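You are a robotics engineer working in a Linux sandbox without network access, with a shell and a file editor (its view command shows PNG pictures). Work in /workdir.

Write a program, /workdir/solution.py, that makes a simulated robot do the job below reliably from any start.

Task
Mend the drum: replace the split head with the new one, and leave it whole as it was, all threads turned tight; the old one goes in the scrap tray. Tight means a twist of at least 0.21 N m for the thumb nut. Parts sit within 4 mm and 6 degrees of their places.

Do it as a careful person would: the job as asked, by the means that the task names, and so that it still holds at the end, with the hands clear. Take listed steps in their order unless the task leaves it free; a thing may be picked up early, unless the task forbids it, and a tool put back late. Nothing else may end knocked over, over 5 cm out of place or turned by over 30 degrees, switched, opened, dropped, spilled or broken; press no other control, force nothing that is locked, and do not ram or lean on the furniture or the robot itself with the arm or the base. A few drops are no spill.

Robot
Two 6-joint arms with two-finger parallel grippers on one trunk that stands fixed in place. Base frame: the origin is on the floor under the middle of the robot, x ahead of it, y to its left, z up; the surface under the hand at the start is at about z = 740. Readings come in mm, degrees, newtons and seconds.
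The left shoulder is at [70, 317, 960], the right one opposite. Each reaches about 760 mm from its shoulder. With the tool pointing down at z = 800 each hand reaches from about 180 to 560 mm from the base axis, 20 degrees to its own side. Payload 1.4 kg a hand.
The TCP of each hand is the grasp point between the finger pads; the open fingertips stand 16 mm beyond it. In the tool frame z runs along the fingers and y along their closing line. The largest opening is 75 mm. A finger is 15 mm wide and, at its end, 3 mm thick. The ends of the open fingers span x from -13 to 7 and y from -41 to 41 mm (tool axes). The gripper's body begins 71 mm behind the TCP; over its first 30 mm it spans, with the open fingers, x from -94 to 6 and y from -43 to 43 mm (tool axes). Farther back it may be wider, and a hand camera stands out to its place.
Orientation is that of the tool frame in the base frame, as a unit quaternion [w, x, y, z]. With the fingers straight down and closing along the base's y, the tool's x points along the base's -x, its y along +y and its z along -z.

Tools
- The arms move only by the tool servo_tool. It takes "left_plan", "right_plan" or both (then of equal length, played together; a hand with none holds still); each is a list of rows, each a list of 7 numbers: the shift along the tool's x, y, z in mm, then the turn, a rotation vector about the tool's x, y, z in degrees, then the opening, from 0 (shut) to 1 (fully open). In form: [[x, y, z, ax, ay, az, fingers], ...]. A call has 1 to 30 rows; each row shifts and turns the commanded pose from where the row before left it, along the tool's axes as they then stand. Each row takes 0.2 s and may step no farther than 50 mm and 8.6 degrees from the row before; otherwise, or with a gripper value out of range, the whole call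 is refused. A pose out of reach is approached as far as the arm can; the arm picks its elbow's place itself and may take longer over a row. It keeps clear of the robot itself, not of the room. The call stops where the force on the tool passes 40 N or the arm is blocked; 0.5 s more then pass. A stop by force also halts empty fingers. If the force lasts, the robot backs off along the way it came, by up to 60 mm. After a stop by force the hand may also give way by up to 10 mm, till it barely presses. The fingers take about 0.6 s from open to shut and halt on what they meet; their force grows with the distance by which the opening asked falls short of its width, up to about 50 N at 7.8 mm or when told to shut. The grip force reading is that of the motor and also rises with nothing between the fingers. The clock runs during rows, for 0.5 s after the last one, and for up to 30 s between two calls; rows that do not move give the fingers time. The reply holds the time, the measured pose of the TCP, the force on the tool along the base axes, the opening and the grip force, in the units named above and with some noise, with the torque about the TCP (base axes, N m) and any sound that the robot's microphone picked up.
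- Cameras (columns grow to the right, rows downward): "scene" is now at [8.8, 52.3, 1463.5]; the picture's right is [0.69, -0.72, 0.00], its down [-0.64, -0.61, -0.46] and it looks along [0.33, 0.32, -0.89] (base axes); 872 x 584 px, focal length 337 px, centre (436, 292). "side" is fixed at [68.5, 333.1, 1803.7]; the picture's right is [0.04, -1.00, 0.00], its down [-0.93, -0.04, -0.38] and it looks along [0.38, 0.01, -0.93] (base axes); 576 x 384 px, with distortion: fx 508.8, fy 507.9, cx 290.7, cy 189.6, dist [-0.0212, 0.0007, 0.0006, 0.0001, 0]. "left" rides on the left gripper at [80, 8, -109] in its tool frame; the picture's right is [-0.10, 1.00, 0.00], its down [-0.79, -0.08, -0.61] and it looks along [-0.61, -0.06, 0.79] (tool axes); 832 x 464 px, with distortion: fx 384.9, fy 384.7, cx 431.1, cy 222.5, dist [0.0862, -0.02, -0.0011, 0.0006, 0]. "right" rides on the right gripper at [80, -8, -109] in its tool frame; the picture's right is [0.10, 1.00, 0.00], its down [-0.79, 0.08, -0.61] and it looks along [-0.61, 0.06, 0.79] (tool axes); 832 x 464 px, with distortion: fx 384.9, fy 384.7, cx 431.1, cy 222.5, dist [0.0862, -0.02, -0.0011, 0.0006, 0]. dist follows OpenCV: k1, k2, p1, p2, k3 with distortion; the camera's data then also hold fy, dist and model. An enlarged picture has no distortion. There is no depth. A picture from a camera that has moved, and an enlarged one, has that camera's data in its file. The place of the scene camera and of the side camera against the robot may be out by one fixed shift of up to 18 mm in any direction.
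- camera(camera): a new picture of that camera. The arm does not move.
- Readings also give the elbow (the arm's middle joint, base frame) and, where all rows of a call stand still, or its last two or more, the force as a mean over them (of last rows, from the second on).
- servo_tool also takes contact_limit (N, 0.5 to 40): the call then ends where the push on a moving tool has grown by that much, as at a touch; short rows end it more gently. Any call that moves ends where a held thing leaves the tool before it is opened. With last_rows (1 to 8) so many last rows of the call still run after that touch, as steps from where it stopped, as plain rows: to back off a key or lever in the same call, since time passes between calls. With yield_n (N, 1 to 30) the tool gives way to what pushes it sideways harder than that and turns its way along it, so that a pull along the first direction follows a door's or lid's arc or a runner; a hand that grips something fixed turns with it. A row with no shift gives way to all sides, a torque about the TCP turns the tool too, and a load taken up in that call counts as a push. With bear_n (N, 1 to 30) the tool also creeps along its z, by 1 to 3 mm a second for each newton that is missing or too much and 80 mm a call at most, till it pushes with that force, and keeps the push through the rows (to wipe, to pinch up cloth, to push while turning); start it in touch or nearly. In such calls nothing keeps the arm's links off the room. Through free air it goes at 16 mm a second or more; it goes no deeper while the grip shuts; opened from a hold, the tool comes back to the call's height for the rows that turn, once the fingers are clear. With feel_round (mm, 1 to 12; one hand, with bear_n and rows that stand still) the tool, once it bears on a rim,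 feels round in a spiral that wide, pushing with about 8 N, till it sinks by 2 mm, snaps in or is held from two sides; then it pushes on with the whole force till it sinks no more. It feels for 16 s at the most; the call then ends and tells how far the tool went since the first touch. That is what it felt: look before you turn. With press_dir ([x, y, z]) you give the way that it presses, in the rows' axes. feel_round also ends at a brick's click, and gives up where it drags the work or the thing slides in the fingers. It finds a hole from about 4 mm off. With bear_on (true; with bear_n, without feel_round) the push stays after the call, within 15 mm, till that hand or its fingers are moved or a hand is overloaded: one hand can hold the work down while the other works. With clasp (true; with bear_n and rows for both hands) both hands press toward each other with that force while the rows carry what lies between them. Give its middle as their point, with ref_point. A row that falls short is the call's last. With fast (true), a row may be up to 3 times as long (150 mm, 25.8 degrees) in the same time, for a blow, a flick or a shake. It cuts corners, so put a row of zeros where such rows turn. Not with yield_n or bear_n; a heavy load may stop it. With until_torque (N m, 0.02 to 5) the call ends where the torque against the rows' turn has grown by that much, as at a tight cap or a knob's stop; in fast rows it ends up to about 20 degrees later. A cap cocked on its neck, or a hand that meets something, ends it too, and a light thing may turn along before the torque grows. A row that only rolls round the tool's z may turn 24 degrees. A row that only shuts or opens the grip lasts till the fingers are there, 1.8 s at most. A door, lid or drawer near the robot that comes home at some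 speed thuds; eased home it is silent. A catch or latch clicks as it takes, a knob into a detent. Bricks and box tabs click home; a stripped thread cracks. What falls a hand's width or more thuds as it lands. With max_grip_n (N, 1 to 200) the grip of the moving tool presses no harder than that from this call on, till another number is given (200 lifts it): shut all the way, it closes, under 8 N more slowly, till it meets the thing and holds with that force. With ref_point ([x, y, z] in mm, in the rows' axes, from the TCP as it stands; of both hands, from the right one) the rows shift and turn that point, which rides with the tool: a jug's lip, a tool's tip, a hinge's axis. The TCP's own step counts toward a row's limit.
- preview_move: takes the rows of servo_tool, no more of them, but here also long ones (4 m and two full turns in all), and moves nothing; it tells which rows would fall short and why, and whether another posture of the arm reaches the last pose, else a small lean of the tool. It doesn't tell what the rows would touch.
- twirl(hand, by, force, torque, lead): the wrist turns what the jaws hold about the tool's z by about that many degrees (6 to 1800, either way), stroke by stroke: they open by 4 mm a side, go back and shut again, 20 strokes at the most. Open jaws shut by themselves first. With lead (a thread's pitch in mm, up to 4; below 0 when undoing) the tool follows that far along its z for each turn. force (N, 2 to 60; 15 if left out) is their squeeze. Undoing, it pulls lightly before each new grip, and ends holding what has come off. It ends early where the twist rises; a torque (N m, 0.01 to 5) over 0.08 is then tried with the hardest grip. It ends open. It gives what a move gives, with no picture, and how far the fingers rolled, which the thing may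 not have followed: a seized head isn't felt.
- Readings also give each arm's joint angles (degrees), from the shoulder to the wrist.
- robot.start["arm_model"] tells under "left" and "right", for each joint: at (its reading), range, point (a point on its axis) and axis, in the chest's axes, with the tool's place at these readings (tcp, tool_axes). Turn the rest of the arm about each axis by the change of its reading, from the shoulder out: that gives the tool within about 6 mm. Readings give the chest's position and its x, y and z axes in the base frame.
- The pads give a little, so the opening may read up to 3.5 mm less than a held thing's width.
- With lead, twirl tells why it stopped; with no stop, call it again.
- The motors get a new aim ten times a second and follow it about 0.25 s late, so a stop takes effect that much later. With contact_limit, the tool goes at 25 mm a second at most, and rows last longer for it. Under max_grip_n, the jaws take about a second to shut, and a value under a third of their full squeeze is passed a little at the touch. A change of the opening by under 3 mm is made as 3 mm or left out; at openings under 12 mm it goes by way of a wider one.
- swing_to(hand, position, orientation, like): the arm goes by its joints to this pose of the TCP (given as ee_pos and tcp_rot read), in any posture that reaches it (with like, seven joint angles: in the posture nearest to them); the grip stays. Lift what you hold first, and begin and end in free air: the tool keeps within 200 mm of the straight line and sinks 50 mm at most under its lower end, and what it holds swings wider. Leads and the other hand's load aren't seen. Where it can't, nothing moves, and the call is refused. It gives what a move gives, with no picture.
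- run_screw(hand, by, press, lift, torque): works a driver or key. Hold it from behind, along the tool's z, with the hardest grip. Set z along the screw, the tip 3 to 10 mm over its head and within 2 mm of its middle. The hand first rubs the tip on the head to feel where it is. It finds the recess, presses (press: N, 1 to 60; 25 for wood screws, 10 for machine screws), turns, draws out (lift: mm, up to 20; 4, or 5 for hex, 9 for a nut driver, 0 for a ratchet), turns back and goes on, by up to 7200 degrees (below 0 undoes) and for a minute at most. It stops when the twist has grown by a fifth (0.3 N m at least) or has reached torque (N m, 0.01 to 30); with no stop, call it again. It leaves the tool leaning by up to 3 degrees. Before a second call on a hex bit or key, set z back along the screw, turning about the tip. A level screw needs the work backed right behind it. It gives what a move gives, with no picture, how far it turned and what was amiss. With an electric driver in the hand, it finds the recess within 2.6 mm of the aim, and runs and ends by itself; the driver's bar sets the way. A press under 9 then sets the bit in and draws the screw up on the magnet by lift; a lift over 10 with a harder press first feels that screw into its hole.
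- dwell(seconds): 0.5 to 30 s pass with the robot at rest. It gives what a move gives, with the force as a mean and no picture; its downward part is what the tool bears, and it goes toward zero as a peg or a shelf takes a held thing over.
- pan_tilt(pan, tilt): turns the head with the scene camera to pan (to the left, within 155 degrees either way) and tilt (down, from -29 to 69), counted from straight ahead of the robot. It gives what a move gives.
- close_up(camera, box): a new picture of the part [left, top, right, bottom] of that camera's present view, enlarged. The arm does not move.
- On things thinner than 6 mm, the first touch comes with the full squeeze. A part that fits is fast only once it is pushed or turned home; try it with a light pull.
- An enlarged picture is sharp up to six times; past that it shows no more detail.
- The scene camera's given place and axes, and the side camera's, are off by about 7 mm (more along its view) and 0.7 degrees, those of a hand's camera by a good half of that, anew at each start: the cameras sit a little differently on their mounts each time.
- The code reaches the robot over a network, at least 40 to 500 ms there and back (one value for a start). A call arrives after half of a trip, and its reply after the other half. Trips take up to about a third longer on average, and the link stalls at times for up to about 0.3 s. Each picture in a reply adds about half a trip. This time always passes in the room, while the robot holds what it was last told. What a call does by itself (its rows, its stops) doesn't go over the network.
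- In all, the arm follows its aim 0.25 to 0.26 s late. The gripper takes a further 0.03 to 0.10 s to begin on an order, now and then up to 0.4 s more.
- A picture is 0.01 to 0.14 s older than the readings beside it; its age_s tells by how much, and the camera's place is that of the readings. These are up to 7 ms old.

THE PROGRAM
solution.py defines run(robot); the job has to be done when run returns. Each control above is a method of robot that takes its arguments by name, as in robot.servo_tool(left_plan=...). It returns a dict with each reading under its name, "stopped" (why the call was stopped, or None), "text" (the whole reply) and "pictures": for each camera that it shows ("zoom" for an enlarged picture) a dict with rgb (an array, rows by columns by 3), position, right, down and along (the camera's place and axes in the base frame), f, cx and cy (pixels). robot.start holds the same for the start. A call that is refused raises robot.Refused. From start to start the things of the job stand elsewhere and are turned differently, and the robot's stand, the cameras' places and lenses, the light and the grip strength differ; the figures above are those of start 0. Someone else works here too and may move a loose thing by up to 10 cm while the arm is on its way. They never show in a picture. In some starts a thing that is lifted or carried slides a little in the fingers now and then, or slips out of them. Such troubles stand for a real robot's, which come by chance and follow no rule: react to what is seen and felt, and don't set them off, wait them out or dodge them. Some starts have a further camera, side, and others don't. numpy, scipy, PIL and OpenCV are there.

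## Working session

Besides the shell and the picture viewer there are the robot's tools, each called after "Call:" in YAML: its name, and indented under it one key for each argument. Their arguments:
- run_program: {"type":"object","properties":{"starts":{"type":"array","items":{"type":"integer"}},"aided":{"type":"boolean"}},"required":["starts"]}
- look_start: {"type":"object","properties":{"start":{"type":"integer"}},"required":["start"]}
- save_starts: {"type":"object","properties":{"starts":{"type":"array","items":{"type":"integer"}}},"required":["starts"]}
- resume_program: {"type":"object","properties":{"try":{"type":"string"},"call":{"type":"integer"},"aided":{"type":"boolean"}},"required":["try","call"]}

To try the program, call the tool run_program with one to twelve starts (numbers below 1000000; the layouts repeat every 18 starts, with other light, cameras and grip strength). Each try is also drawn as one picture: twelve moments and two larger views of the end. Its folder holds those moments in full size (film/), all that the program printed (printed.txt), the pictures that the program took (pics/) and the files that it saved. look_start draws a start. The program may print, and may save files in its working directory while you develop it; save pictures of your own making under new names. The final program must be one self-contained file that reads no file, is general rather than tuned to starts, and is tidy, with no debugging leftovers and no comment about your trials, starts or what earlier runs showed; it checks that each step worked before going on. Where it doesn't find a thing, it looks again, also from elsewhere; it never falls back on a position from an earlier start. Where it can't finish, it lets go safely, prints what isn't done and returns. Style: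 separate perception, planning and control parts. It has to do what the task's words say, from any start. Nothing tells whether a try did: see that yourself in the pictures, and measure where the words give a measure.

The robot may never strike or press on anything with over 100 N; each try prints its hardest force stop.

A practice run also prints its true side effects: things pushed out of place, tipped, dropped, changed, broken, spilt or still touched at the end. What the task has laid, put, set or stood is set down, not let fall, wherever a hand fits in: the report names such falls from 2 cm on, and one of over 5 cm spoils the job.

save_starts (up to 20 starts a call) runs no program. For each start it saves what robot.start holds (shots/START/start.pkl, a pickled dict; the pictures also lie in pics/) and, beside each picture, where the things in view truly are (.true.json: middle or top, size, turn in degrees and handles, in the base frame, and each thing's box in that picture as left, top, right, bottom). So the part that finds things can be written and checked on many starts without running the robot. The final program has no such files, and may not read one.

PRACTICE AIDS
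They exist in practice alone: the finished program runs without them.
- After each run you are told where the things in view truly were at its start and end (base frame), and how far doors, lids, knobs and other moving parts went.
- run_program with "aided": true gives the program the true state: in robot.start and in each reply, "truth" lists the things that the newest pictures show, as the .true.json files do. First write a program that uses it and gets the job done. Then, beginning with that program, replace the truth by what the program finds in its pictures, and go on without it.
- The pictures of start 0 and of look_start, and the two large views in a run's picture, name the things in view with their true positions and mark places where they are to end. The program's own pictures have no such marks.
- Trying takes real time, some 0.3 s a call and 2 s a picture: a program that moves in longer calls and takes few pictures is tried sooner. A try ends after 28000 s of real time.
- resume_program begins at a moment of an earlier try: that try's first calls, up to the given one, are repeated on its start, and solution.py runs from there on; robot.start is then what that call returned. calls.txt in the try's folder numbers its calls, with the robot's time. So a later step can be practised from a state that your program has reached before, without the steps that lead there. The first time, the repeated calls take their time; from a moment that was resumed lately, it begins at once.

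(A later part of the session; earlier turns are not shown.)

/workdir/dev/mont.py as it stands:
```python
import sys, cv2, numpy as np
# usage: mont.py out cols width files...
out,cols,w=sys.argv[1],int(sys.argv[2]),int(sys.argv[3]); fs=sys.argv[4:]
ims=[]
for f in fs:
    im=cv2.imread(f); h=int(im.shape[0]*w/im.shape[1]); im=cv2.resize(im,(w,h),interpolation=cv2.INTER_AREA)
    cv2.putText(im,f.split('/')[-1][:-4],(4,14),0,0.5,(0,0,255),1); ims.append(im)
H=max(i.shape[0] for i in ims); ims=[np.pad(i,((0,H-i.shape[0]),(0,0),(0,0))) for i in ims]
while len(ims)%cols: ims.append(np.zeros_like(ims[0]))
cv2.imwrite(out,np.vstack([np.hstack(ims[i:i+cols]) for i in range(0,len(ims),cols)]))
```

Call:
run_program:
  starts: [18,19,20,21,22,23,24,25,30,35]
  aided: true

```text
start 18: the program ran to its end; ended at 17 s after 10 calls; force stops 0; side effects: none; picture: runs/013_start18/film.png
truly, at the start (base frame, mm): new head middle [545.0, 660.0, 779.0], turned -63.0 degrees; drum hoop middle [390.0, 350.0, 821.0], turned -90.0 degrees; thumb nut middle [460.0, 280.0, 831.0], turned -90.0 degrees; thumb nut middle [460.0, 420.0, 831.0], turned -90.0 degrees; thumb nut middle [320.0, 420.0, 831.0], turned -90.0 degrees; thumb nut middle [320.0, 280.0, 831.0], turned -90.0 degrees; split head middle [390.0, 350.0, 809.0], turned -90.0 degrees; scrap tray top [451.0, 56.0, 744.0], turned -92.0 degrees; scrap tray middle [451.0, 56.0, 755.0], turned -92.0 degrees; small drum shell middle [390.0, 350.0, 783.0], turned -90.0 degrees
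truly, at the end (base frame, mm): new head middle [545.0, 660.0, 779.0], turned -63.0 degrees; drum hoop middle [390.0, 350.0, 821.0], turned -90.0 degrees; thumb nut middle [460.0, 280.0, 831.0], turned -90.0 degrees; thumb nut middle [460.0, 420.0, 831.0], turned -90.0 degrees; thumb nut middle [320.0, 420.0, 831.0], turned -90.0 degrees; thumb nut middle [320.0, 280.0, 831.0], turned -90.0 degrees; split head middle [390.0, 350.0, 809.0], turned -90.0 degrees; scrap tray top [451.0, 56.0, 744.0], turned -92.0 degrees; small drum shell middle [390.0, 350.0, 783.0], turned -90.0 degrees

start 19: the program ran to its end; ended at 17 s after 10 calls; force stops 0; side effects: none; picture: runs/013_start19/film.png
truly, at the start (base frame, mm): new head middle [609.0, 120.0, 779.0], turned -131.0 degrees; drum hoop middle [417.0, 7.0, 821.0], turned -135.0 degrees; thumb nut middle [417.0, -92.0, 831.0], turned -135.0 degrees; thumb nut middle [516.0, 7.0, 831.0], turned -135.0 degrees; thumb nut middle [417.0, 106.0, 831.0], turned -135.0 degrees; thumb nut middle [318.0, 7.0, 831.0], turned -135.0 degrees; split head middle [417.0, 7.0, 809.0], turned -135.0 degrees; scrap tray top [258.0, -286.0, 744.0], turned -137.0 degrees; scrap tray middle [258.0, -286.0, 755.0], turned -137.0 degrees; small drum shell middle [417.0, 7.0, 783.0], turned -135.0 degrees
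truly, at the end (base frame, mm): new head middle [609.0, 120.0, 779.0], turned -131.0 degrees; drum hoop middle [417.0, 7.0, 821.0], turned -135.0 degrees; thumb nut middle [417.0, -92.0, 831.0], turned -135.0 degrees; thumb nut middle [516.0, 7.0, 831.0], turned -135.0 degrees; thumb nut middle [417.0, 106.0, 831.0], turned -135.0 degrees; thumb nut middle [318.0, 7.0, 831.0], turned -135.0 degrees; split head middle [417.0, 7.0, 809.0], turned -135.0 degrees; scrap tray top [258.0, -286.0, 744.0], turned -137.0 degrees; scrap tray middle [258.0, -286.0, 755.0], turned -137.0 degrees

start 20: the program ran to its end; ended at 17 s after 10 calls; force stops 0; side effects: none; picture: runs/013_start20/film.png
truly, at the start (base frame, mm): new head middle [409.0, 398.0, 779.0], turned -10.0 degrees; drum hoop middle [488.0, 64.0, 821.0], turned -45.0 degrees; thumb nut middle [587.0, 64.0, 831.0], turned -45.0 degrees; thumb nut middle [488.0, 163.0, 831.0], turned -45.0 degrees; thumb nut middle [389.0, 64.0, 831.0], turned -45.0 degrees; thumb nut middle [488.0, -35.0, 831.0], turned -45.0 degrees; split head middle [488.0, 64.0, 809.0], turned -45.0 degrees; scrap tray top [739.0, -88.0, 744.0], turned -42.0 degrees; small drum shell middle [488.0, 64.0, 783.0], turned -45.0 degrees; head rest middle [409.0, 398.0, 762.0], turned -10.0 degrees
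truly, at the end (base frame, mm): new head middle [409.0, 398.0, 779.0], turned -10.0 degrees; drum hoop middle [488.0, 64.0, 821.0], turned -45.0 degrees; thumb nut middle [587.0, 64.0, 831.0], turned -45.0 degrees; thumb nut middle [488.0, 163.0, 831.0], turned -45.0 degrees; thumb nut middle [389.0, 64.0, 831.0], turned -45.0 degrees; thumb nut middle [488.0, -35.0, 831.0], turned -45.0 degrees; split head middle [488.0, 64.0, 809.0], turned -45.0 degrees; scrap tray top [739.0, -88.0, 744.0], turned -42.0 degrees; harmonica middle [-202.0, -739.0, 860.0], turned 125.0 degrees

start 21: the program ran to its end; ended at 16 s after 10 calls; force stops 0; side effects: none; picture: runs/013_start21/film.png
truly, at the start (base frame, mm): new head middle [689.0, 92.0, 779.0], turned -117.0 degrees; drum hoop middle [417.0, 7.0, 821.0], turned -135.0 degrees; thumb nut middle [417.0, -92.0, 831.0], turned -135.0 degrees; thumb nut middle [516.0, 7.0, 831.0], turned -135.0 degrees; thumb nut middle [417.0, 106.0, 831.0], turned -135.0 degrees; thumb nut middle [318.0, 7.0, 831.0], turned -135.0 degrees; split head middle [417.0, 7.0, 809.0], turned -135.0 degrees; scrap tray top [243.0, -276.0, 744.0], turned -144.0 degrees; scrap tray middle [243.0, -276.0, 755.0], turned -144.0 degrees; small drum shell middle [417.0, 7.0, 783.0], turned -135.0 degrees
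truly, at the end (base frame, mm): new head middle [689.0, 92.0, 779.0], turned -117.0 degrees; drum hoop middle [417.0, 7.0, 821.0], turned -135.0 degrees; thumb nut middle [417.0, -92.0, 831.0], turned -135.0 degrees; thumb nut middle [516.0, 7.0, 831.0], turned -135.0 degrees; thumb nut middle [417.0, 106.0, 831.0], turned -135.0 degrees; thumb nut middle [318.0, 7.0, 831.0], turned -135.0 degrees; split head middle [417.0, 7.0, 809.0], turned -135.0 degrees; scrap tray top [243.0, -276.0, 744.0], turned -144.0 degrees; scrap tray middle [243.0, -276.0, 755.0], turned -144.0 degrees

start 22: the program ran to its end; ended at 18 s after 10 calls; force stops 0; side effects: none; picture: runs/013_start22/film.png
truly, at the start (base frame, mm): new head middle [641.0, 64.0, 779.0], turned -154.0 degrees; drum hoop middle [382.0, -28.0, 821.0], turned -135.0 degrees; thumb nut middle [382.0, -127.0, 831.0], turned -135.0 degrees; thumb nut middle [481.0, -28.0, 831.0], turned -135.0 degrees; thumb nut middle [382.0, 71.0, 831.0], turned -135.0 degrees; thumb nut middle [283.0, -28.0, 831.0], turned -135.0 degrees; split head middle [382.0, -28.0, 809.0], turned -135.0 degrees; scrap tray top [262.0, -305.0, 744.0], turned -161.0 degrees; small drum shell middle [382.0, -28.0, 783.0], turned -135.0 degrees; scrap tray middle [262.0, -305.0, 755.0], turned -161.0 degrees
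truly, at the end (base frame, mm): new head middle [641.0, 64.0, 779.0], turned -154.0 degrees; drum hoop middle [382.0, -28.0, 821.0], turned -135.0 degrees; thumb nut middle [382.0, -127.0, 831.0], turned -135.0 degrees; thumb nut middle [481.0, -28.0, 831.0], turned -135.0 degrees; thumb nut middle [382.0, 71.0, 831.0], turned -135.0 degrees; thumb nut middle [283.0, -28.0, 831.0], turned -135.0 degrees; split head middle [382.0, -28.0, 809.0], turned -135.0 degrees; scrap tray top [262.0, -305.0, 744.0], turned -161.0 degrees; scrap tray middle [262.0, -305.0, 755.0], turned -161.0 degrees

start 23: the program ran to its end; ended at 20 s after 10 calls; force stops 0; side effects: none; picture: runs/013_start23/film.png
truly, at the start (base frame, mm): new head middle [682.0, 12.0, 779.0], turned -157.0 degrees; drum hoop middle [346.0, -64.0, 821.0], turned -135.0 degrees; thumb nut middle [346.0, -163.0, 831.0], turned -135.0 degrees; thumb nut middle [445.0, -64.0, 831.0], turned -135.0 degrees; thumb nut middle [346.0, 35.0, 831.0], turned -135.0 degrees; thumb nut middle [247.0, -64.0, 831.0], turned -135.0 degrees; split head middle [346.0, -64.0, 809.0], turned -135.0 degrees; scrap tray top [295.0, -348.0, 744.0], turned -123.0 degrees; scrap tray middle [295.0, -348.0, 755.0], turned -123.0 degrees; small drum shell middle [346.0, -64.0, 783.0], turned -135.0 degrees; leaflet middle [672.0, -327.0, 873.0], turned -136.0 degrees
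truly, at the end (base frame, mm): new head middle [682.0, 12.0, 779.0], turned -157.0 degrees; drum hoop middle [346.0, -64.0, 821.0], turned -135.0 degrees; thumb nut middle [346.0, -163.0, 831.0], turned -135.0 degrees; thumb nut middle [445.0, -64.0, 831.0], turned -135.0 degrees; thumb nut middle [346.0, 35.0, 831.0], turned -135.0 degrees; thumb nut middle [247.0, -64.0, 831.0], turned -135.0 degrees; split head middle [346.0, -64.0, 809.0], turned -135.0 degrees; scrap tray top [295.0, -348.0, 744.0], turned -123.0 degrees; scrap tray middle [295.0, -348.0, 755.0], turned -123.0 degrees

start 24: the program ran to its end; ended at 16 s after 10 calls; force stops 0; side effects: none; picture: runs/013_start24/film.png
truly, at the start (base frame, mm): new head middle [684.0, 114.0, 779.0], turned -110.0 degrees; drum hoop middle [417.0, -64.0, 821.0], turned -135.0 degrees; thumb nut middle [417.0, -163.0, 831.0], turned -135.0 degrees; thumb nut middle [516.0, -64.0, 831.0], turned -135.0 degrees; thumb nut middle [417.0, 35.0, 831.0], turned -135.0 degrees; thumb nut middle [318.0, -64.0, 831.0], turned -135.0 degrees; split head middle [417.0, -64.0, 809.0], turned -135.0 degrees; scrap tray top [245.0, -366.0, 744.0], turned -126.0 degrees; small drum shell middle [417.0, -64.0, 783.0], turned -135.0 degrees; scrap tray middle [245.0, -366.0, 755.0], turned -126.0 degrees
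truly, at the end (base frame, mm): new head middle [684.0, 114.0, 779.0], turned -110.0 degrees; drum hoop middle [417.0, -64.0, 821.0], turned -135.0 degrees; thumb nut middle [417.0, -163.0, 831.0], turned -135.0 degrees; thumb nut middle [516.0, -64.0, 831.0], turned -135.0 degrees; thumb nut middle [417.0, 35.0, 831.0], turned -135.0 degrees; thumb nut middle [318.0, -64.0, 831.0], turned -135.0 degrees; split head middle [417.0, -64.0, 809.0], turned -135.0 degrees; scrap tray top [245.0, -366.0, 744.0], turned -126.0 degrees; scrap tray middle [245.0, -366.0, 755.0], turned -126.0 degrees

start 25: the program ran to its end; ended at 19 s after 10 calls; force stops 0; side effects: none; picture: runs/013_start25/film.png
truly, at the start (base frame, mm): new head middle [754.0, 115.0, 779.0], turned -96.0 degrees; drum hoop middle [417.0, 7.0, 821.0], turned -135.0 degrees; thumb nut middle [417.0, -92.0, 831.0], turned -135.0 degrees; thumb nut middle [516.0, 7.0, 831.0], turned -135.0 degrees; thumb nut middle [417.0, 106.0, 831.0], turned -135.0 degrees; thumb nut middle [318.0, 7.0, 831.0], turned -135.0 degrees; split head middle [417.0, 7.0, 809.0], turned -135.0 degrees; scrap tray top [287.0, -236.0, 744.0], turned -141.0 degrees; small drum shell middle [417.0, 7.0, 783.0], turned -135.0 degrees; scrap tray middle [287.0, -236.0, 755.0], turned -141.0 degrees
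truly, at the end (base frame, mm): new head middle [754.0, 115.0, 779.0], turned -96.0 degrees; drum hoop middle [417.0, 7.0, 821.0], turned -135.0 degrees; thumb nut middle [417.0, -92.0, 831.0], turned -135.0 degrees; thumb nut middle [516.0, 7.0, 831.0], turned -135.0 degrees; thumb nut middle [417.0, 106.0, 831.0], turned -135.0 degrees; thumb nut middle [318.0, 7.0, 831.0], turned -135.0 degrees; split head middle [417.0, 7.0, 809.0], turned -135.0 degrees; scrap tray top [287.0, -236.0, 744.0], turned -141.0 degrees; scrap tray middle [287.0, -236.0, 755.0], turned -141.0 degrees

start 30: the program ran to its end; ended at 20 s after 10 calls; force stops 0; side effects: none; picture: runs/013_start30/film.png
truly, at the start (base frame, mm): new head middle [703.0, 87.0, 779.0], turned -151.0 degrees; drum hoop middle [417.0, 7.0, 821.0], turned -135.0 degrees; thumb nut middle [417.0, -92.0, 831.0], turned -135.0 degrees; thumb nut middle [516.0, 7.0, 831.0], turned -135.0 degrees; thumb nut middle [417.0, 106.0, 831.0], turned -135.0 degrees; thumb nut middle [318.0, 7.0, 831.0], turned -135.0 degrees; split head middle [417.0, 7.0, 809.0], turned -135.0 degrees; scrap tray top [247.0, -248.0, 744.0], turned -139.0 degrees; scrap tray middle [247.0, -248.0, 755.0], turned -139.0 degrees; small drum shell middle [417.0, 7.0, 783.0], turned -135.0 degrees; leaflet middle [592.0, -331.0, 873.0], turned -134.0 degrees
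truly, at the end (base frame, mm): new head middle [703.0, 87.0, 779.0], turned -151.0 degrees; drum hoop middle [417.0, 7.0, 821.0], turned -135.0 degrees; thumb nut middle [417.0, -92.0, 831.0], turned -135.0 degrees; thumb nut middle [516.0, 7.0, 831.0], turned -135.0 degrees; thumb nut middle [417.0, 106.0, 831.0], turned -135.0 degrees; thumb nut middle [318.0, 7.0, 831.0], turned -135.0 degrees; split head middle [417.0, 7.0, 809.0], turned -135.0 degrees; scrap tray top [247.0, -248.0, 744.0], turned -139.0 degrees; scrap tray middle [247.0, -248.0, 755.0], turned -139.0 degrees

start 35: the program ran to its end; ended at 15 s after 10 calls; force stops 0; side effects: none; picture: runs/013_start35/film.png
truly, at the start (base frame, mm): new head middle [685.0, 50.0, 779.0], turned -103.0 degrees; drum hoop middle [382.0, -99.0, 821.0], turned -135.0 degrees; thumb nut middle [382.0, -198.0, 831.0], turned -135.0 degrees; thumb nut middle [481.0, -99.0, 831.0], turned -135.0 degrees; thumb nut middle [382.0, 0.0, 831.0], turned -135.0 degrees; thumb nut middle [283.0, -99.0, 831.0], turned -135.0 degrees; split head middle [382.0, -99.0, 809.0], turned -135.0 degrees; scrap tray top [230.0, -413.0, 744.0], turned -140.0 degrees; small drum shell middle [382.0, -99.0, 783.0], turned -135.0 degrees; scrap tray middle [230.0, -413.0, 755.0], turned -140.0 degrees; leaflet middle [689.0, -321.0, 873.0], turned -136.0 degrees
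truly, at the end (base frame, mm): new head middle [685.0, 50.0, 779.0], turned -103.0 degrees; drum hoop middle [382.0, -99.0, 821.0], turned -135.0 degrees; thumb nut middle [382.0, -198.0, 831.0], turned -135.0 degrees; thumb nut middle [481.0, -99.0, 831.0], turned -135.0 degrees; thumb nut middle [382.0, 0.0, 831.0], turned -135.0 degrees; thumb nut middle [283.0, -99.0, 831.0], turned -135.0 degrees; split head middle [382.0, -99.0, 809.0], turned -135.0 degrees; scrap tray top [230.0, -413.0, 744.0], turned -140.0 degrees; scrap tray middle [230.0, -413.0, 755.0], turned -140.0 degrees
```

```bash
cd /workdir; cat runs/013_*/notes.txt | cut -c1-200; ls runs/013_start18/pics; python3 dev/mont.py view/a.png 3 640 $(for d in runs/013_start{18,19,20,21,22,23,24,30,35}; do ls $d/pics/*scene.png | sed -n 2p; done)
```

```text
real 20.099801063537598
real 19.922835111618042
real 18.84390664100647
real 18.472143411636353
real 19.444427251815796
real 21.566224575042725
real 17.6610746383667
real 19.529635667800903
real 21.317153930664062
real 15.41856598854065
000_left.json
000_left.png
000_right.json
000_right.png
000_scene.json
000_scene.png
000_side.json
000_side.png
008_scene.json
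008_scene.png
010_scene.json
010_scene.png
012_scene.json
012_scene.png
```

```bash
cd /workdir && ls src dev && wc -l src/*.py dev/*.py && cat src/00_geometry.py
```

```text
dev:
devlib.py
e1.py
e2.py
e3.py
e4.py
e5.py
e6.py
e7.py
e8.py
e9.py
explib.py
explib2.py
kin.py
model0.py
mont.py
t1.py
t2.py
t3.py
t4.py
t5.py
t6.py
t7.py
t8.py
t9.py
tools.py
vis.py

src:
00_geometry.py
10_edges.py
20_shapes.py
30_estimate.py
50_arm.py
  168 src/00_geometry.py
  266 src/10_edges.py
  140 src/20_shapes.py
  106 src/30_estimate.py
  153 src/50_arm.py
   39 dev/devlib.py
   21 dev/e1.py
   26 dev/e2.py
   18 dev/e3.py
   20 dev/e4.py
   44 dev/e5.py
   37 dev/e6.py
   32 dev/e7.py
   15 dev/e8.py
    7 dev/e9.py
   61 dev/explib.py
   64 dev/explib2.py
   63 dev/kin.py
   21 dev/model0.py
   10 dev/mont.py
   30 dev/t1.py
   27 dev/t2.py
   34 dev/t3.py
   50 dev/t4.py
   14 dev/t5.py
   50 dev/t6.py
   10 dev/t7.py
   47 dev/t8.py
   14 dev/t9.py
   21 dev/tools.py
  220 dev/vis.py
 1828 total
import cv2
import numpy as np
from scipy.spatial.transform import Rotation

# ======================================================================================
# Geometry (mm and degrees; poses are 4 x 4 matrices)
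# ======================================================================================

UP = np.array([0.0, 0.0, 1.0])


def unit(v):
    v = np.asarray(v, float)
    return v / np.linalg.norm(v)


def rotvec(v):
    return cv2.Rodrigues(np.radians(np.asarray(v, float)))[0]


def logrot(R):
    return Rotation.from_matrix(R).as_rotvec(degrees=True)


def ortho(R):
    u, _, vt = np.linalg.svd(R)
    return u @ vt


def pose(R, p):
    T = np.eye(4)
    T[:3, :3], T[:3, 3] = R, p
    return T


def shift(x=0.0, y=0.0, z=0.0):
    return pose(np.eye(3), (x, y, z))


def turn(x=0.0, y=0.0, z=0.0):
    return pose(rotvec((x, y, z)), 0)


def upright(x, y, z, yaw=0.0):
    return pose(rotvec((0, 0, yaw)), (x, y, z))


def inv(T):
    return pose(T[:3, :3].T, -T[:3, :3].T @ T[:3, 3])


def apply(T, P):
    return np.asarray(P, float) @ T[:3, :3].T + T[:3, 3]


def twist(x):
    return pose(rotvec(x[3:6]), x[:3])


def untwist(T):
    return np.r_[T[:3, 3], logrot(T[:3, :3])]


def between(A, B, share):
    return A @ twist(share * untwist(inv(A) @ B))


def heading(v):
    return np.degrees(np.arctan2(v[1], v[0]))


def direction(yaw):
    return np.array([np.cos(np.radians(yaw)), np.sin(np.radians(yaw)), 0.0])


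def wrap(angle, period=360.0):
    return (angle + period / 2) % period - period / 2


def tilt_of(T):
    return np.degrees(np.arccos(np.clip(T[2, 2], -1, 1)))


def flat_distance(a, b):
    return float(np.hypot(a[0] - b[0], a[1] - b[1]))


def tool_turn(azimuth, lean=0.0, roll=0.0):
    """Fingers down with the camera on the side away from azimuth; lean tips the fingers toward azimuth."""
    return turn(z=azimuth) @ turn(y=-lean) @ turn(y=180) @ turn(z=roll)


def axis_rot(axis, angle):
    """Rotation matrices about a coordinate axis for an array of angles in radians."""
    angle = np.asarray(angle, float)
    R = np.zeros(angle.shape + (3, 3))
    i, j = (axis + 1) % 3, (axis + 2) % 3
    R[..., axis, axis] = 1
    R[..., i, i] = R[..., j, j] = np.cos(angle)
    R[..., j, i] = np.sin(angle)
    R[..., i, j] = -np.sin(angle)
    return R


class Kinematics:
    """Closed-form kinematics of one arm: a turntable, three parallel joints and a two-joint wrist.
    Joint values count from the posture with the upper arm upright and the hand pointing straight ahead."""

    ZERO = np.array([0, 0, 90, 0, 90, 0.0])

    def __init__(self, start, side):
        model = start["arm_model"][side]
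        moving = [i for i, (lo, hi) in enumerate(model["range"]) if hi > lo]
        chest = np.array(start["chest position"])
        T, points, axes = np.eye(4), [], []
        for i, zero in zip(moving, self.ZERO):
            point, axis = np.array(model["point"][i]) + chest, unit(model["axis"][i])
            points.append(apply(T, point))
            axes.append(T[:3, :3] @ axis)
            R = rotvec(axis * (zero - model["at"][i]))
            T = T @ pose(R, point - R @ point)
        tcp = apply(T, np.array(model["tcp"]) + chest)
        sign = np.sign([axes[i][k] for i, k in enumerate((2, 1, 1, 1, 2, 0))])
        ends = (np.array(model["range"])[moving] - self.ZERO[:, None]) * sign[:, None]
        self.lo, self.hi = ends.min(1), ends.max(1)
        plane = np.array([1.0, 0, 1])
        wrist = np.array([points[4][0], points[0][1], points[3][2]])
        self.base = np.array([points[0][0], points[0][1], points[1][2]])
        self.links = [(b - a) * plane for a, b in zip([self.base, *points[1:4]], [*points[1:4], wrist])]
        self.tool = pose(rotvec((0, 90, 0)), (tcp - wrist) * plane)

    def frames(self, q):
        """Shoulder, elbow, first wrist joint and wrist centre, and the tool's pose, for rows of joint values."""
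        a = np.radians(q)
        table = axis_rot(2, a[..., 0])
        points, p = [], self.base
        for i, link in enumerate(self.links):
            R = table @ axis_rot(1, a[..., 1:i + 1].sum(-1))
            p = p + R @ link
            points.append(p)
        T = np.zeros(a.shape[:-1] + (4, 4))
        T[..., :3, :3], T[..., :3, 3], T[..., 3, 3] = R @ axis_rot(2, a[..., 4]) @ axis_rot(0, a[..., 5]), p, 1
        return points, T @ self.tool

    def forward(self, q):
        return self.frames(q)[1]

    def inverse(self, T):
        """Elbow-up joint values for tool poses; not a number where the wrist is out of reach."""
        W = T @ inv(self.tool)
        p = W[..., :3, 3] - self.base
        q0 = np.arctan2(p[..., 1], p[..., 0])
        R = axis_rot(2, -q0) @ W[..., :3, :3]
        pitch = np.arctan2(-R[..., 2, 0], R[..., 0, 0])
        q4 = np.arcsin(np.clip(R[..., 1, 0], -1, 1))
        q5 = np.arctan2(-R[..., 1, 2], R[..., 1, 1])
        shoulder, upper, fore, hand = (complex(link[0], -link[2]) for link in self.links)
        goal = np.hypot(p[..., 0], p[..., 1]) - 1j * p[..., 2] - shoulder - hand * np.exp(1j * pitch)
        cos = (np.abs(goal) ** 2 - abs(upper) ** 2 - abs(fore) ** 2) / (2 * abs(upper) * abs(fore))
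        bend = np.arccos(np.where(np.abs(cos) <= 1, cos, np.nan))
        q2 = bend - np.angle(fore / upper)
        q1 = np.angle(goal / upper) - np.angle(abs(upper) + abs(fore) * np.exp(1j * bend))
        return wrap(np.degrees(np.stack([q0, q1, q2, pitch - q1 - q2, q4, q5], -1)))

    def margin(self, q):
        """Degrees to the nearest joint limit or to the stretched elbow; negative if out of reach."""
        room = np.minimum(np.minimum(q - self.lo, self.hi - q).min(-1), q[..., 2] + 62)
        return np.where(np.isnan(room), -90.0, room)
```

```bash
cd /workdir && cat src/10_edges.py
```

```text
# ======================================================================================
# Perception: fitting the edges of known shapes to a picture
# ======================================================================================

class Picture:
    """One camera picture with its lens, prepared for edge searches."""

    def __init__(self, data):
        self.rgb = np.asarray(data["rgb"])
        self.h, self.w = self.rgb.shape[:2]
        self.f = np.array([data["f"], data.get("fy", data["f"])], float)
        self.c = np.array([data["cx"], data["cy"]], float) - 0.5
        self.dist = np.array(data.get("dist", np.zeros(5)), float)
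        self.pose = pose(ortho(np.column_stack([data["right"], data["down"], data["along"]])), data["position"])
        self.tone = cv2.GaussianBlur(np.log(self.rgb.astype(np.float32) + 40), (0, 0), 0.8)
        self.blocked = np.zeros((self.h, self.w), np.uint8)
        self._maps = {}

    def project(self, P):
        z = np.maximum(P[..., 2], 1.0)
        x, y = np.clip(P[..., 0] / z, -9, 9), np.clip(P[..., 1] / z, -9, 9)
        k1, k2, p1, p2 = self.dist[:4]
        r2 = np.minimum(x * x + y * y, 2.0)
        k = 1 + k1 * r2 + k2 * r2 * r2
        u = x * k + 2 * p1 * x * y + p2 * (r2 + 2 * x * x)
        v = y * k + 2 * p2 * x * y + p1 * (r2 + 2 * y * y)
        return np.stack([u, v], -1) * self.f + self.c

    def rays(self, px):
        K = np.array([[self.f[0], 0, self.c[0]], [0, self.f[1], self.c[1]], [0, 0, 1]])
        xy = cv2.undistortPoints(np.asarray(px, float).reshape(-1, 1, 2), K, self.dist)[:, 0]
        return np.column_stack([xy, np.ones(len(xy))])

    def block(self, points, grow=4):
        """Exclude the convex hull of camera-frame points from all searches."""
        hull = cv2.convexHull(np.rint(self.project(points)).astype(np.int32))
        cv2.fillConvexPoly(self.blocked, hull, 1)
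        cv2.polylines(self.blocked, [hull], True, 1, 2 * int(grow * self.f[0] / 385) + 1)

    def free(self, px, margin=3):
        ok = (px > margin).all(1) & (px[:, 0] < self.w - 1 - margin) & (px[:, 1] < self.h - 1 - margin)
        i = np.rint(px[ok]).astype(int)
        ok[ok] = self.blocked[i[:, 1], i[:, 0]] == 0
        return ok

    @staticmethod
    def sample(image, px):
        px = px.astype(np.float32)
        return cv2.remap(image, px[..., 0], px[..., 1], cv2.INTER_LINEAR, borderMode=cv2.BORDER_REPLICATE)

    def edge_profile(self, px, normal, signed, reach):
        """Edge strength at whole-pixel steps along each normal; signed edges must brighten along it."""
        steps = np.arange(-reach - 1, reach + 2)
        line = px[:, None] + steps[None, :, None] * normal[:, None]
        side = 1.5 * normal[:, None, ::-1] * [1, -1]
        tone = sum(self.sample(self.tone, line + k * side) for k in (-1, 0, 1)) / 3
        g = (tone[:, 2:] - tone[:, :-2]) / 2
        return np.where(signed[:, None], np.maximum(g.mean(-1), 0), np.sqrt((g * g).mean(-1)))

    def edge_maps(self, cell):
        """Coarse maps of edge strength, one for each of 16 directions, tolerant to shifts of one cell."""
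        if cell not in self._maps:
            grey = cv2.GaussianBlur(self.tone.mean(-1), (0, 0), 0.7)
            gx, gy = cv2.Sobel(grey, cv2.CV_32F, 1, 0) / 8, cv2.Sobel(grey, cv2.CV_32F, 0, 1) / 8
            size = np.hypot(gx, gy) + 1e-6
            strength = size / (size + 0.04) * (self.blocked == 0) * (size > 0.012)
            angle = np.arctan2(gy, gx) * np.float32(8 / np.pi)
            maps = []
            for k in range(16):
                m = strength * np.maximum(1.3 - np.abs(wrap(angle - k, 16)), 0).clip(0, 1)
                m = cv2.dilate(m.astype(np.float32), np.ones((cell | 1, cell | 1), np.uint8))
                maps.append(cv2.GaussianBlur(m, (0, 0), cell / 2)[::cell, ::cell])
            self._maps[cell] = np.array(maps)
        return self._maps[cell]


def edge_rows(P, tangent, dark=None, tag=0):
    """Edge samples as rows: point, tangent, direction of the darker side (zero if unknown), tag."""
    out = np.zeros((len(P), 10))
    out[:, :3], out[:, 3:6], out[:, 9] = P, tangent, tag
    if dark is not None:
        out[:, 6:9] = dark
    return out


def moved_rows(T, rows):
    R = T[:3, :3].T
    return np.hstack([apply(T, rows[:, :3]), rows[:, 3:6] @ R, rows[:, 6:9] @ R, rows[:, 9:]])


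def circle(r, z, step=3.0, dark=None, tag=0):
    """Samples of a level circle; dark is the (radial, vertical) direction of its darker side."""
    a = np.linspace(0, 2 * np.pi, max(8, int(2 * np.pi * r / step)), endpoint=False)
    out = np.column_stack([np.cos(a), np.sin(a), 0 * a])
    side = None if dark is None else dark[0] * out + dark[1] * UP
    return edge_rows(r * out + z * UP, np.column_stack([-out[:, 1], out[:, 0], 0 * a]), side, tag)


def polyline(points, step=2.0, dark=None, tag=0):
    points, rows = np.array(points, float), []
    for a, b in zip(points[:-1], points[1:]):
        n = max(1, int(np.linalg.norm(b - a) / step))
        rows.append(edge_rows(a + ((np.arange(n) + 0.5) / n)[:, None] * (b - a), unit(b - a), dark, tag))
    return np.vstack(rows)


def outline(profile, eye, step=2.0, dark=0, tag=0, ends=(True, True)):
    """Silhouette of a convex turned body, given as (radius, height) from the bottom up; dark=1: darker inside."""
    profile = np.array(profile, float)
    d = np.diff(profile, axis=0)
    normals = np.vstack([[0, -1], np.column_stack([d[:, 1], -d[:, 0]]), [0, 1]])
    rows = [np.zeros((0, 10))]
    for i, (r, z) in enumerate(profile):
        if (i > 0 or ends[0]) and (i < len(profile) - 1 or ends[1]):
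            c = circle(r, z, step, tag=tag)
            away = c[:, :2] @ eye[:2] / r - r
            facing = [n[0] * away + n[1] * (eye[2] - z) > 0 for n in normals[i:i + 2]]
            rows.append(c[facing[0] != facing[1]])
    for (r0, z0), (r1, z1), n in zip(profile[:-1], profile[1:], normals[1:-1]):
        cos = (r0 - n[1] * (eye[2] - z0) / n[0]) / max(np.hypot(*eye[:2]), 1e-6)
        if abs(cos) < 1:
            for way in (-1, 1):
                u = direction(heading(eye) + way * np.degrees(np.arccos(cos)))
                rows.append(polyline([r0 * u + z0 * UP, r1 * u + z1 * UP], step, tag=tag))
    rows = np.vstack(rows)
    rows[:, 6:9] = dark * (profile[:, 1].mean() * UP - rows[:, :3]) / 10
    return rows


def behind_cylinder(P, eye, r, z0, z1, hollow=False):
    d = eye - P
    a = np.maximum((d[:, :2] ** 2).sum(1), 1e-9)
    b = (P[:, :2] * d[:, :2]).sum(1) / a
    disc = b * b - ((P[:, :2] ** 2).sum(1) - r * r) / a
    root = np.sqrt(np.maximum(disc, 0))
    t0, t1 = -b - root, -b + root
    dz = np.where(np.abs(d[:, 2]) < 1e-6, 1e-6, d[:, 2])
    s0, s1 = (z0 - P[:, 2]) / dz, (z1 - P[:, 2]) / dz
    s0, s1 = np.maximum(np.minimum(s0, s1), 0), np.minimum(np.maximum(s0, s1), 1)
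    if hollow:
        return (disc > 0) & (((t0 > s0) & (t0 < s1)) | ((t1 > s0) & (t1 < s1)))
    return (disc > 0) & (np.maximum(t0, s0) < np.minimum(t1, s1))


def behind_box(P, eye, lo, hi):
    d = np.where(np.abs(eye - P) < 1e-6, 1e-6, eye - P)
    s0, s1 = (lo - P) / d, (hi - P) / d
    return np.maximum(np.minimum(s0, s1).max(1), 0) < np.minimum(np.maximum(s0, s1).min(1), 1)


def visible_edges(pic, shape, T, others=()):
    """Unhidden edge samples of a shape at T; others are (shape, pose) in the way, all in the camera's frame."""
    eye = inv(T)[:3, 3]
    rows = shape.edges(eye)
    P = apply(T, rows[:, :3])
    rows = rows[pic.free(pic.project(P)) & (P[:, 2] > 25)]
    rows = rows[~shape.hides(rows[:, :3], eye)]
    for other, at in others:
        rows = rows[~other.hides(apply(inv(at) @ T, rows[:, :3]), inv(at)[:3, 3])]
    P = apply(T, rows[:, :3])
    px = pic.project(P)
    tangent = pic.project(P + 0.1 * rows[:, 3:6] @ T[:3, :3].T) - px
    normal = tangent[:, ::-1] * [1, -1] / np.maximum(np.linalg.norm(tangent, axis=1, keepdims=True), 1e-9)
    toward_dark = ((pic.project(P + 0.1 * rows[:, 6:9] @ T[:3, :3].T) - px) * normal).sum(1)
    normal[toward_dark > 0] *= -1
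    return rows, px, normal, rows[:, 6:9].any(1)


def match_edges(pic, px, normal, signed, reach):
    """For each sample the offset of the likeliest edge along its normal, and a weight from 0 to 1."""
    g = pic.edge_profile(px, normal, signed, reach + 1)
    left, mid, right = g[:, :-2], g[:, 1:-1], g[:, 2:]
    steps = np.arange(-reach, reach + 1)
    strength = np.where((mid >= left) & (mid > right) & (mid > 0.012), mid / (mid + 0.04), 0)
    best = np.argmax(strength * np.exp(-(steps / (0.9 * reach)) ** 2), axis=1)
    i = np.arange(len(px))
    a, b, c = left[i, best], mid[i, best], right[i, best]
    return steps[best] + np.clip(0.5 * (a - c) / np.minimum(a - 2 * b + c, -1e-9), -0.5, 0.5), strength[i, best]


def edge_jacobian(pic, T, points, px, normal):
    P = apply(T, points)
    grad = np.column_stack([((pic.project(P + 0.05 * axis) - px) * normal).sum(1) / 0.05 for axis in T[:3, :3].T])
    return np.hstack([grad, np.cross(points, grad) * np.pi / 180])


class Fit:
    """A fitted pose with its information matrix and how well each edge sample was matched."""

    def __init__(self, T, info=None, tags=(), hits=(), surprise=0.0):
        self.T, self.surprise = T, surprise
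        self.info = np.zeros((6, 6)) if info is None else info
        self.tags, self.hits = np.asarray(tags), np.asarray(hits)
        self.count, self.found = len(self.hits), float(self.hits.sum())
        self.support = self.found / max(self.count, 1)
        self.merit = self.found / (self.count + 15) * np.exp(-surprise / 400)

    def support_of(self, *tags):
        hits = self.hits[np.isin(self.tags, tags)]
        return float(hits.sum()) / (len(hits) + 2)


def refine(pic, shape, T, prior, prior_info, reaches, others=()):
    """Robust Gauss-Newton fit of a pose to the picture's edges, held by a prior."""
    for reach in reaches:
        rows, px, normal, signed = visible_edges(pic, shape, T, others)
        if len(rows) < 8:
            return Fit(T)
        offset, strength = match_edges(pic, px, normal, signed, reach)
        J = edge_jacobian(pic, T, rows[:, :3], px, normal)
        x, off = np.zeros(6), untwist(inv(prior) @ T)
        scale = max(0.8, reach / 4)
        for widen in (2.0, 1.4, 1.0, 1.0):
            w = strength / (1 + ((offset - J @ x) / (scale * widen)) ** 2) ** 2 / (1.5 * scale) ** 2
            info = J.T @ (J * w[:, None])
            x = np.linalg.solve(info + prior_info, J.T @ (w * offset) - prior_info @ off)
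        T = T @ twist(x)
    hits = strength * np.exp(-((offset - J @ x) / 1.5) ** 2)
    return Fit(T, info, rows[:, 9], hits, (off + x) @ prior_info @ (off + x))


def best_shifts(pic, shape, T, radius, cell, others):
    """(score, pose) for the two shifts of the shape's picture, within radius pixels, that match best."""
    rows, px, normal, signed = visible_edges(pic, shape, T, others)
    if len(rows) < 8:
        return []
    n = int(radius / cell) + 1
    maps = np.pad(pic.edge_maps(cell), ((0, 0), (n + 1, n + 1), (n + 1, n + 1)))
    way = np.rint(np.arctan2(normal[:, 1], normal[:, 0]) * 8 / np.pi).astype(int) % 16
    score = np.zeros((2 * n + 1, 2 * n + 1), np.float32)
    for (u, v), k, one_way in zip(np.rint(px / cell).astype(int) + 1, way, signed):
        window = np.s_[v:v + 2 * n + 1, u:u + 2 * n + 1]
        score += maps[k][window] if one_way else 0.6 * np.maximum(maps[k][window], maps[k - 8][window])
    peaks = np.argwhere(score >= cv2.dilate(score, np.ones((5, 5), np.uint8)))
    peaks = peaks[np.argsort(-score[peaks[:, 0], peaks[:, 1]])[:2]]
    middle, distance = px.mean(0), np.linalg.norm(apply(T, rows[:, :3].mean(0)))
    out = []
    for v, u in peaks:
        a, b = (unit(r) for r in pic.rays([middle, middle + cell * np.array([u - n, v - n])]))
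        out.append((score[v, u] / (len(rows) + 15), shift(*(distance * (b - a))) @ T))
    return out


def locate(pic, shape, guess, cov, others=()):
    """The pose of a shape in the camera's frame, searched as widely as the guess's covariance asks for."""
    prior_info = np.linalg.inv(cov)
    rows, px, normal, _ = visible_edges(pic, shape, guess, others)
    if len(rows) < 8:
        return Fit(guess)
    J = edge_jacobian(pic, guess, rows[:, :3], px, normal)
    spread = np.sqrt(np.percentile(((J @ cov) * J).sum(1), 90))
    fits = [refine(pic, shape, guess, guess, prior_info, reaches, others) for reaches in ((10, 7, 5, 3, 3), (4, 3, 3))]
    if spread > 3:
        rng = np.random.default_rng(0)
        draws = rng.multivariate_normal(np.zeros(6), cov, int(np.clip(spread, 6, 30)))
        cell = int(np.clip(spread / 3, 2, 5))
        starts = []
        for x in [np.zeros(6), *draws]:
            starts += best_shifts(pic, shape, guess @ twist(x), min(3 * spread, 150), cell, others)
        starts.sort(key=lambda start: -start[0])
        reaches = (12, 9, 6, 4, 3, 3) if cell > 3 else (6, 4, 3, 3)
        fits += [refine(pic, shape, T, guess, prior_info, reaches, others) for _, T in starts[:6]]
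    best = max(fits, key=lambda fit: fit.merit)
    return refine(pic, shape, best.T, guess, prior_info, (4, 3, 3), others)
```

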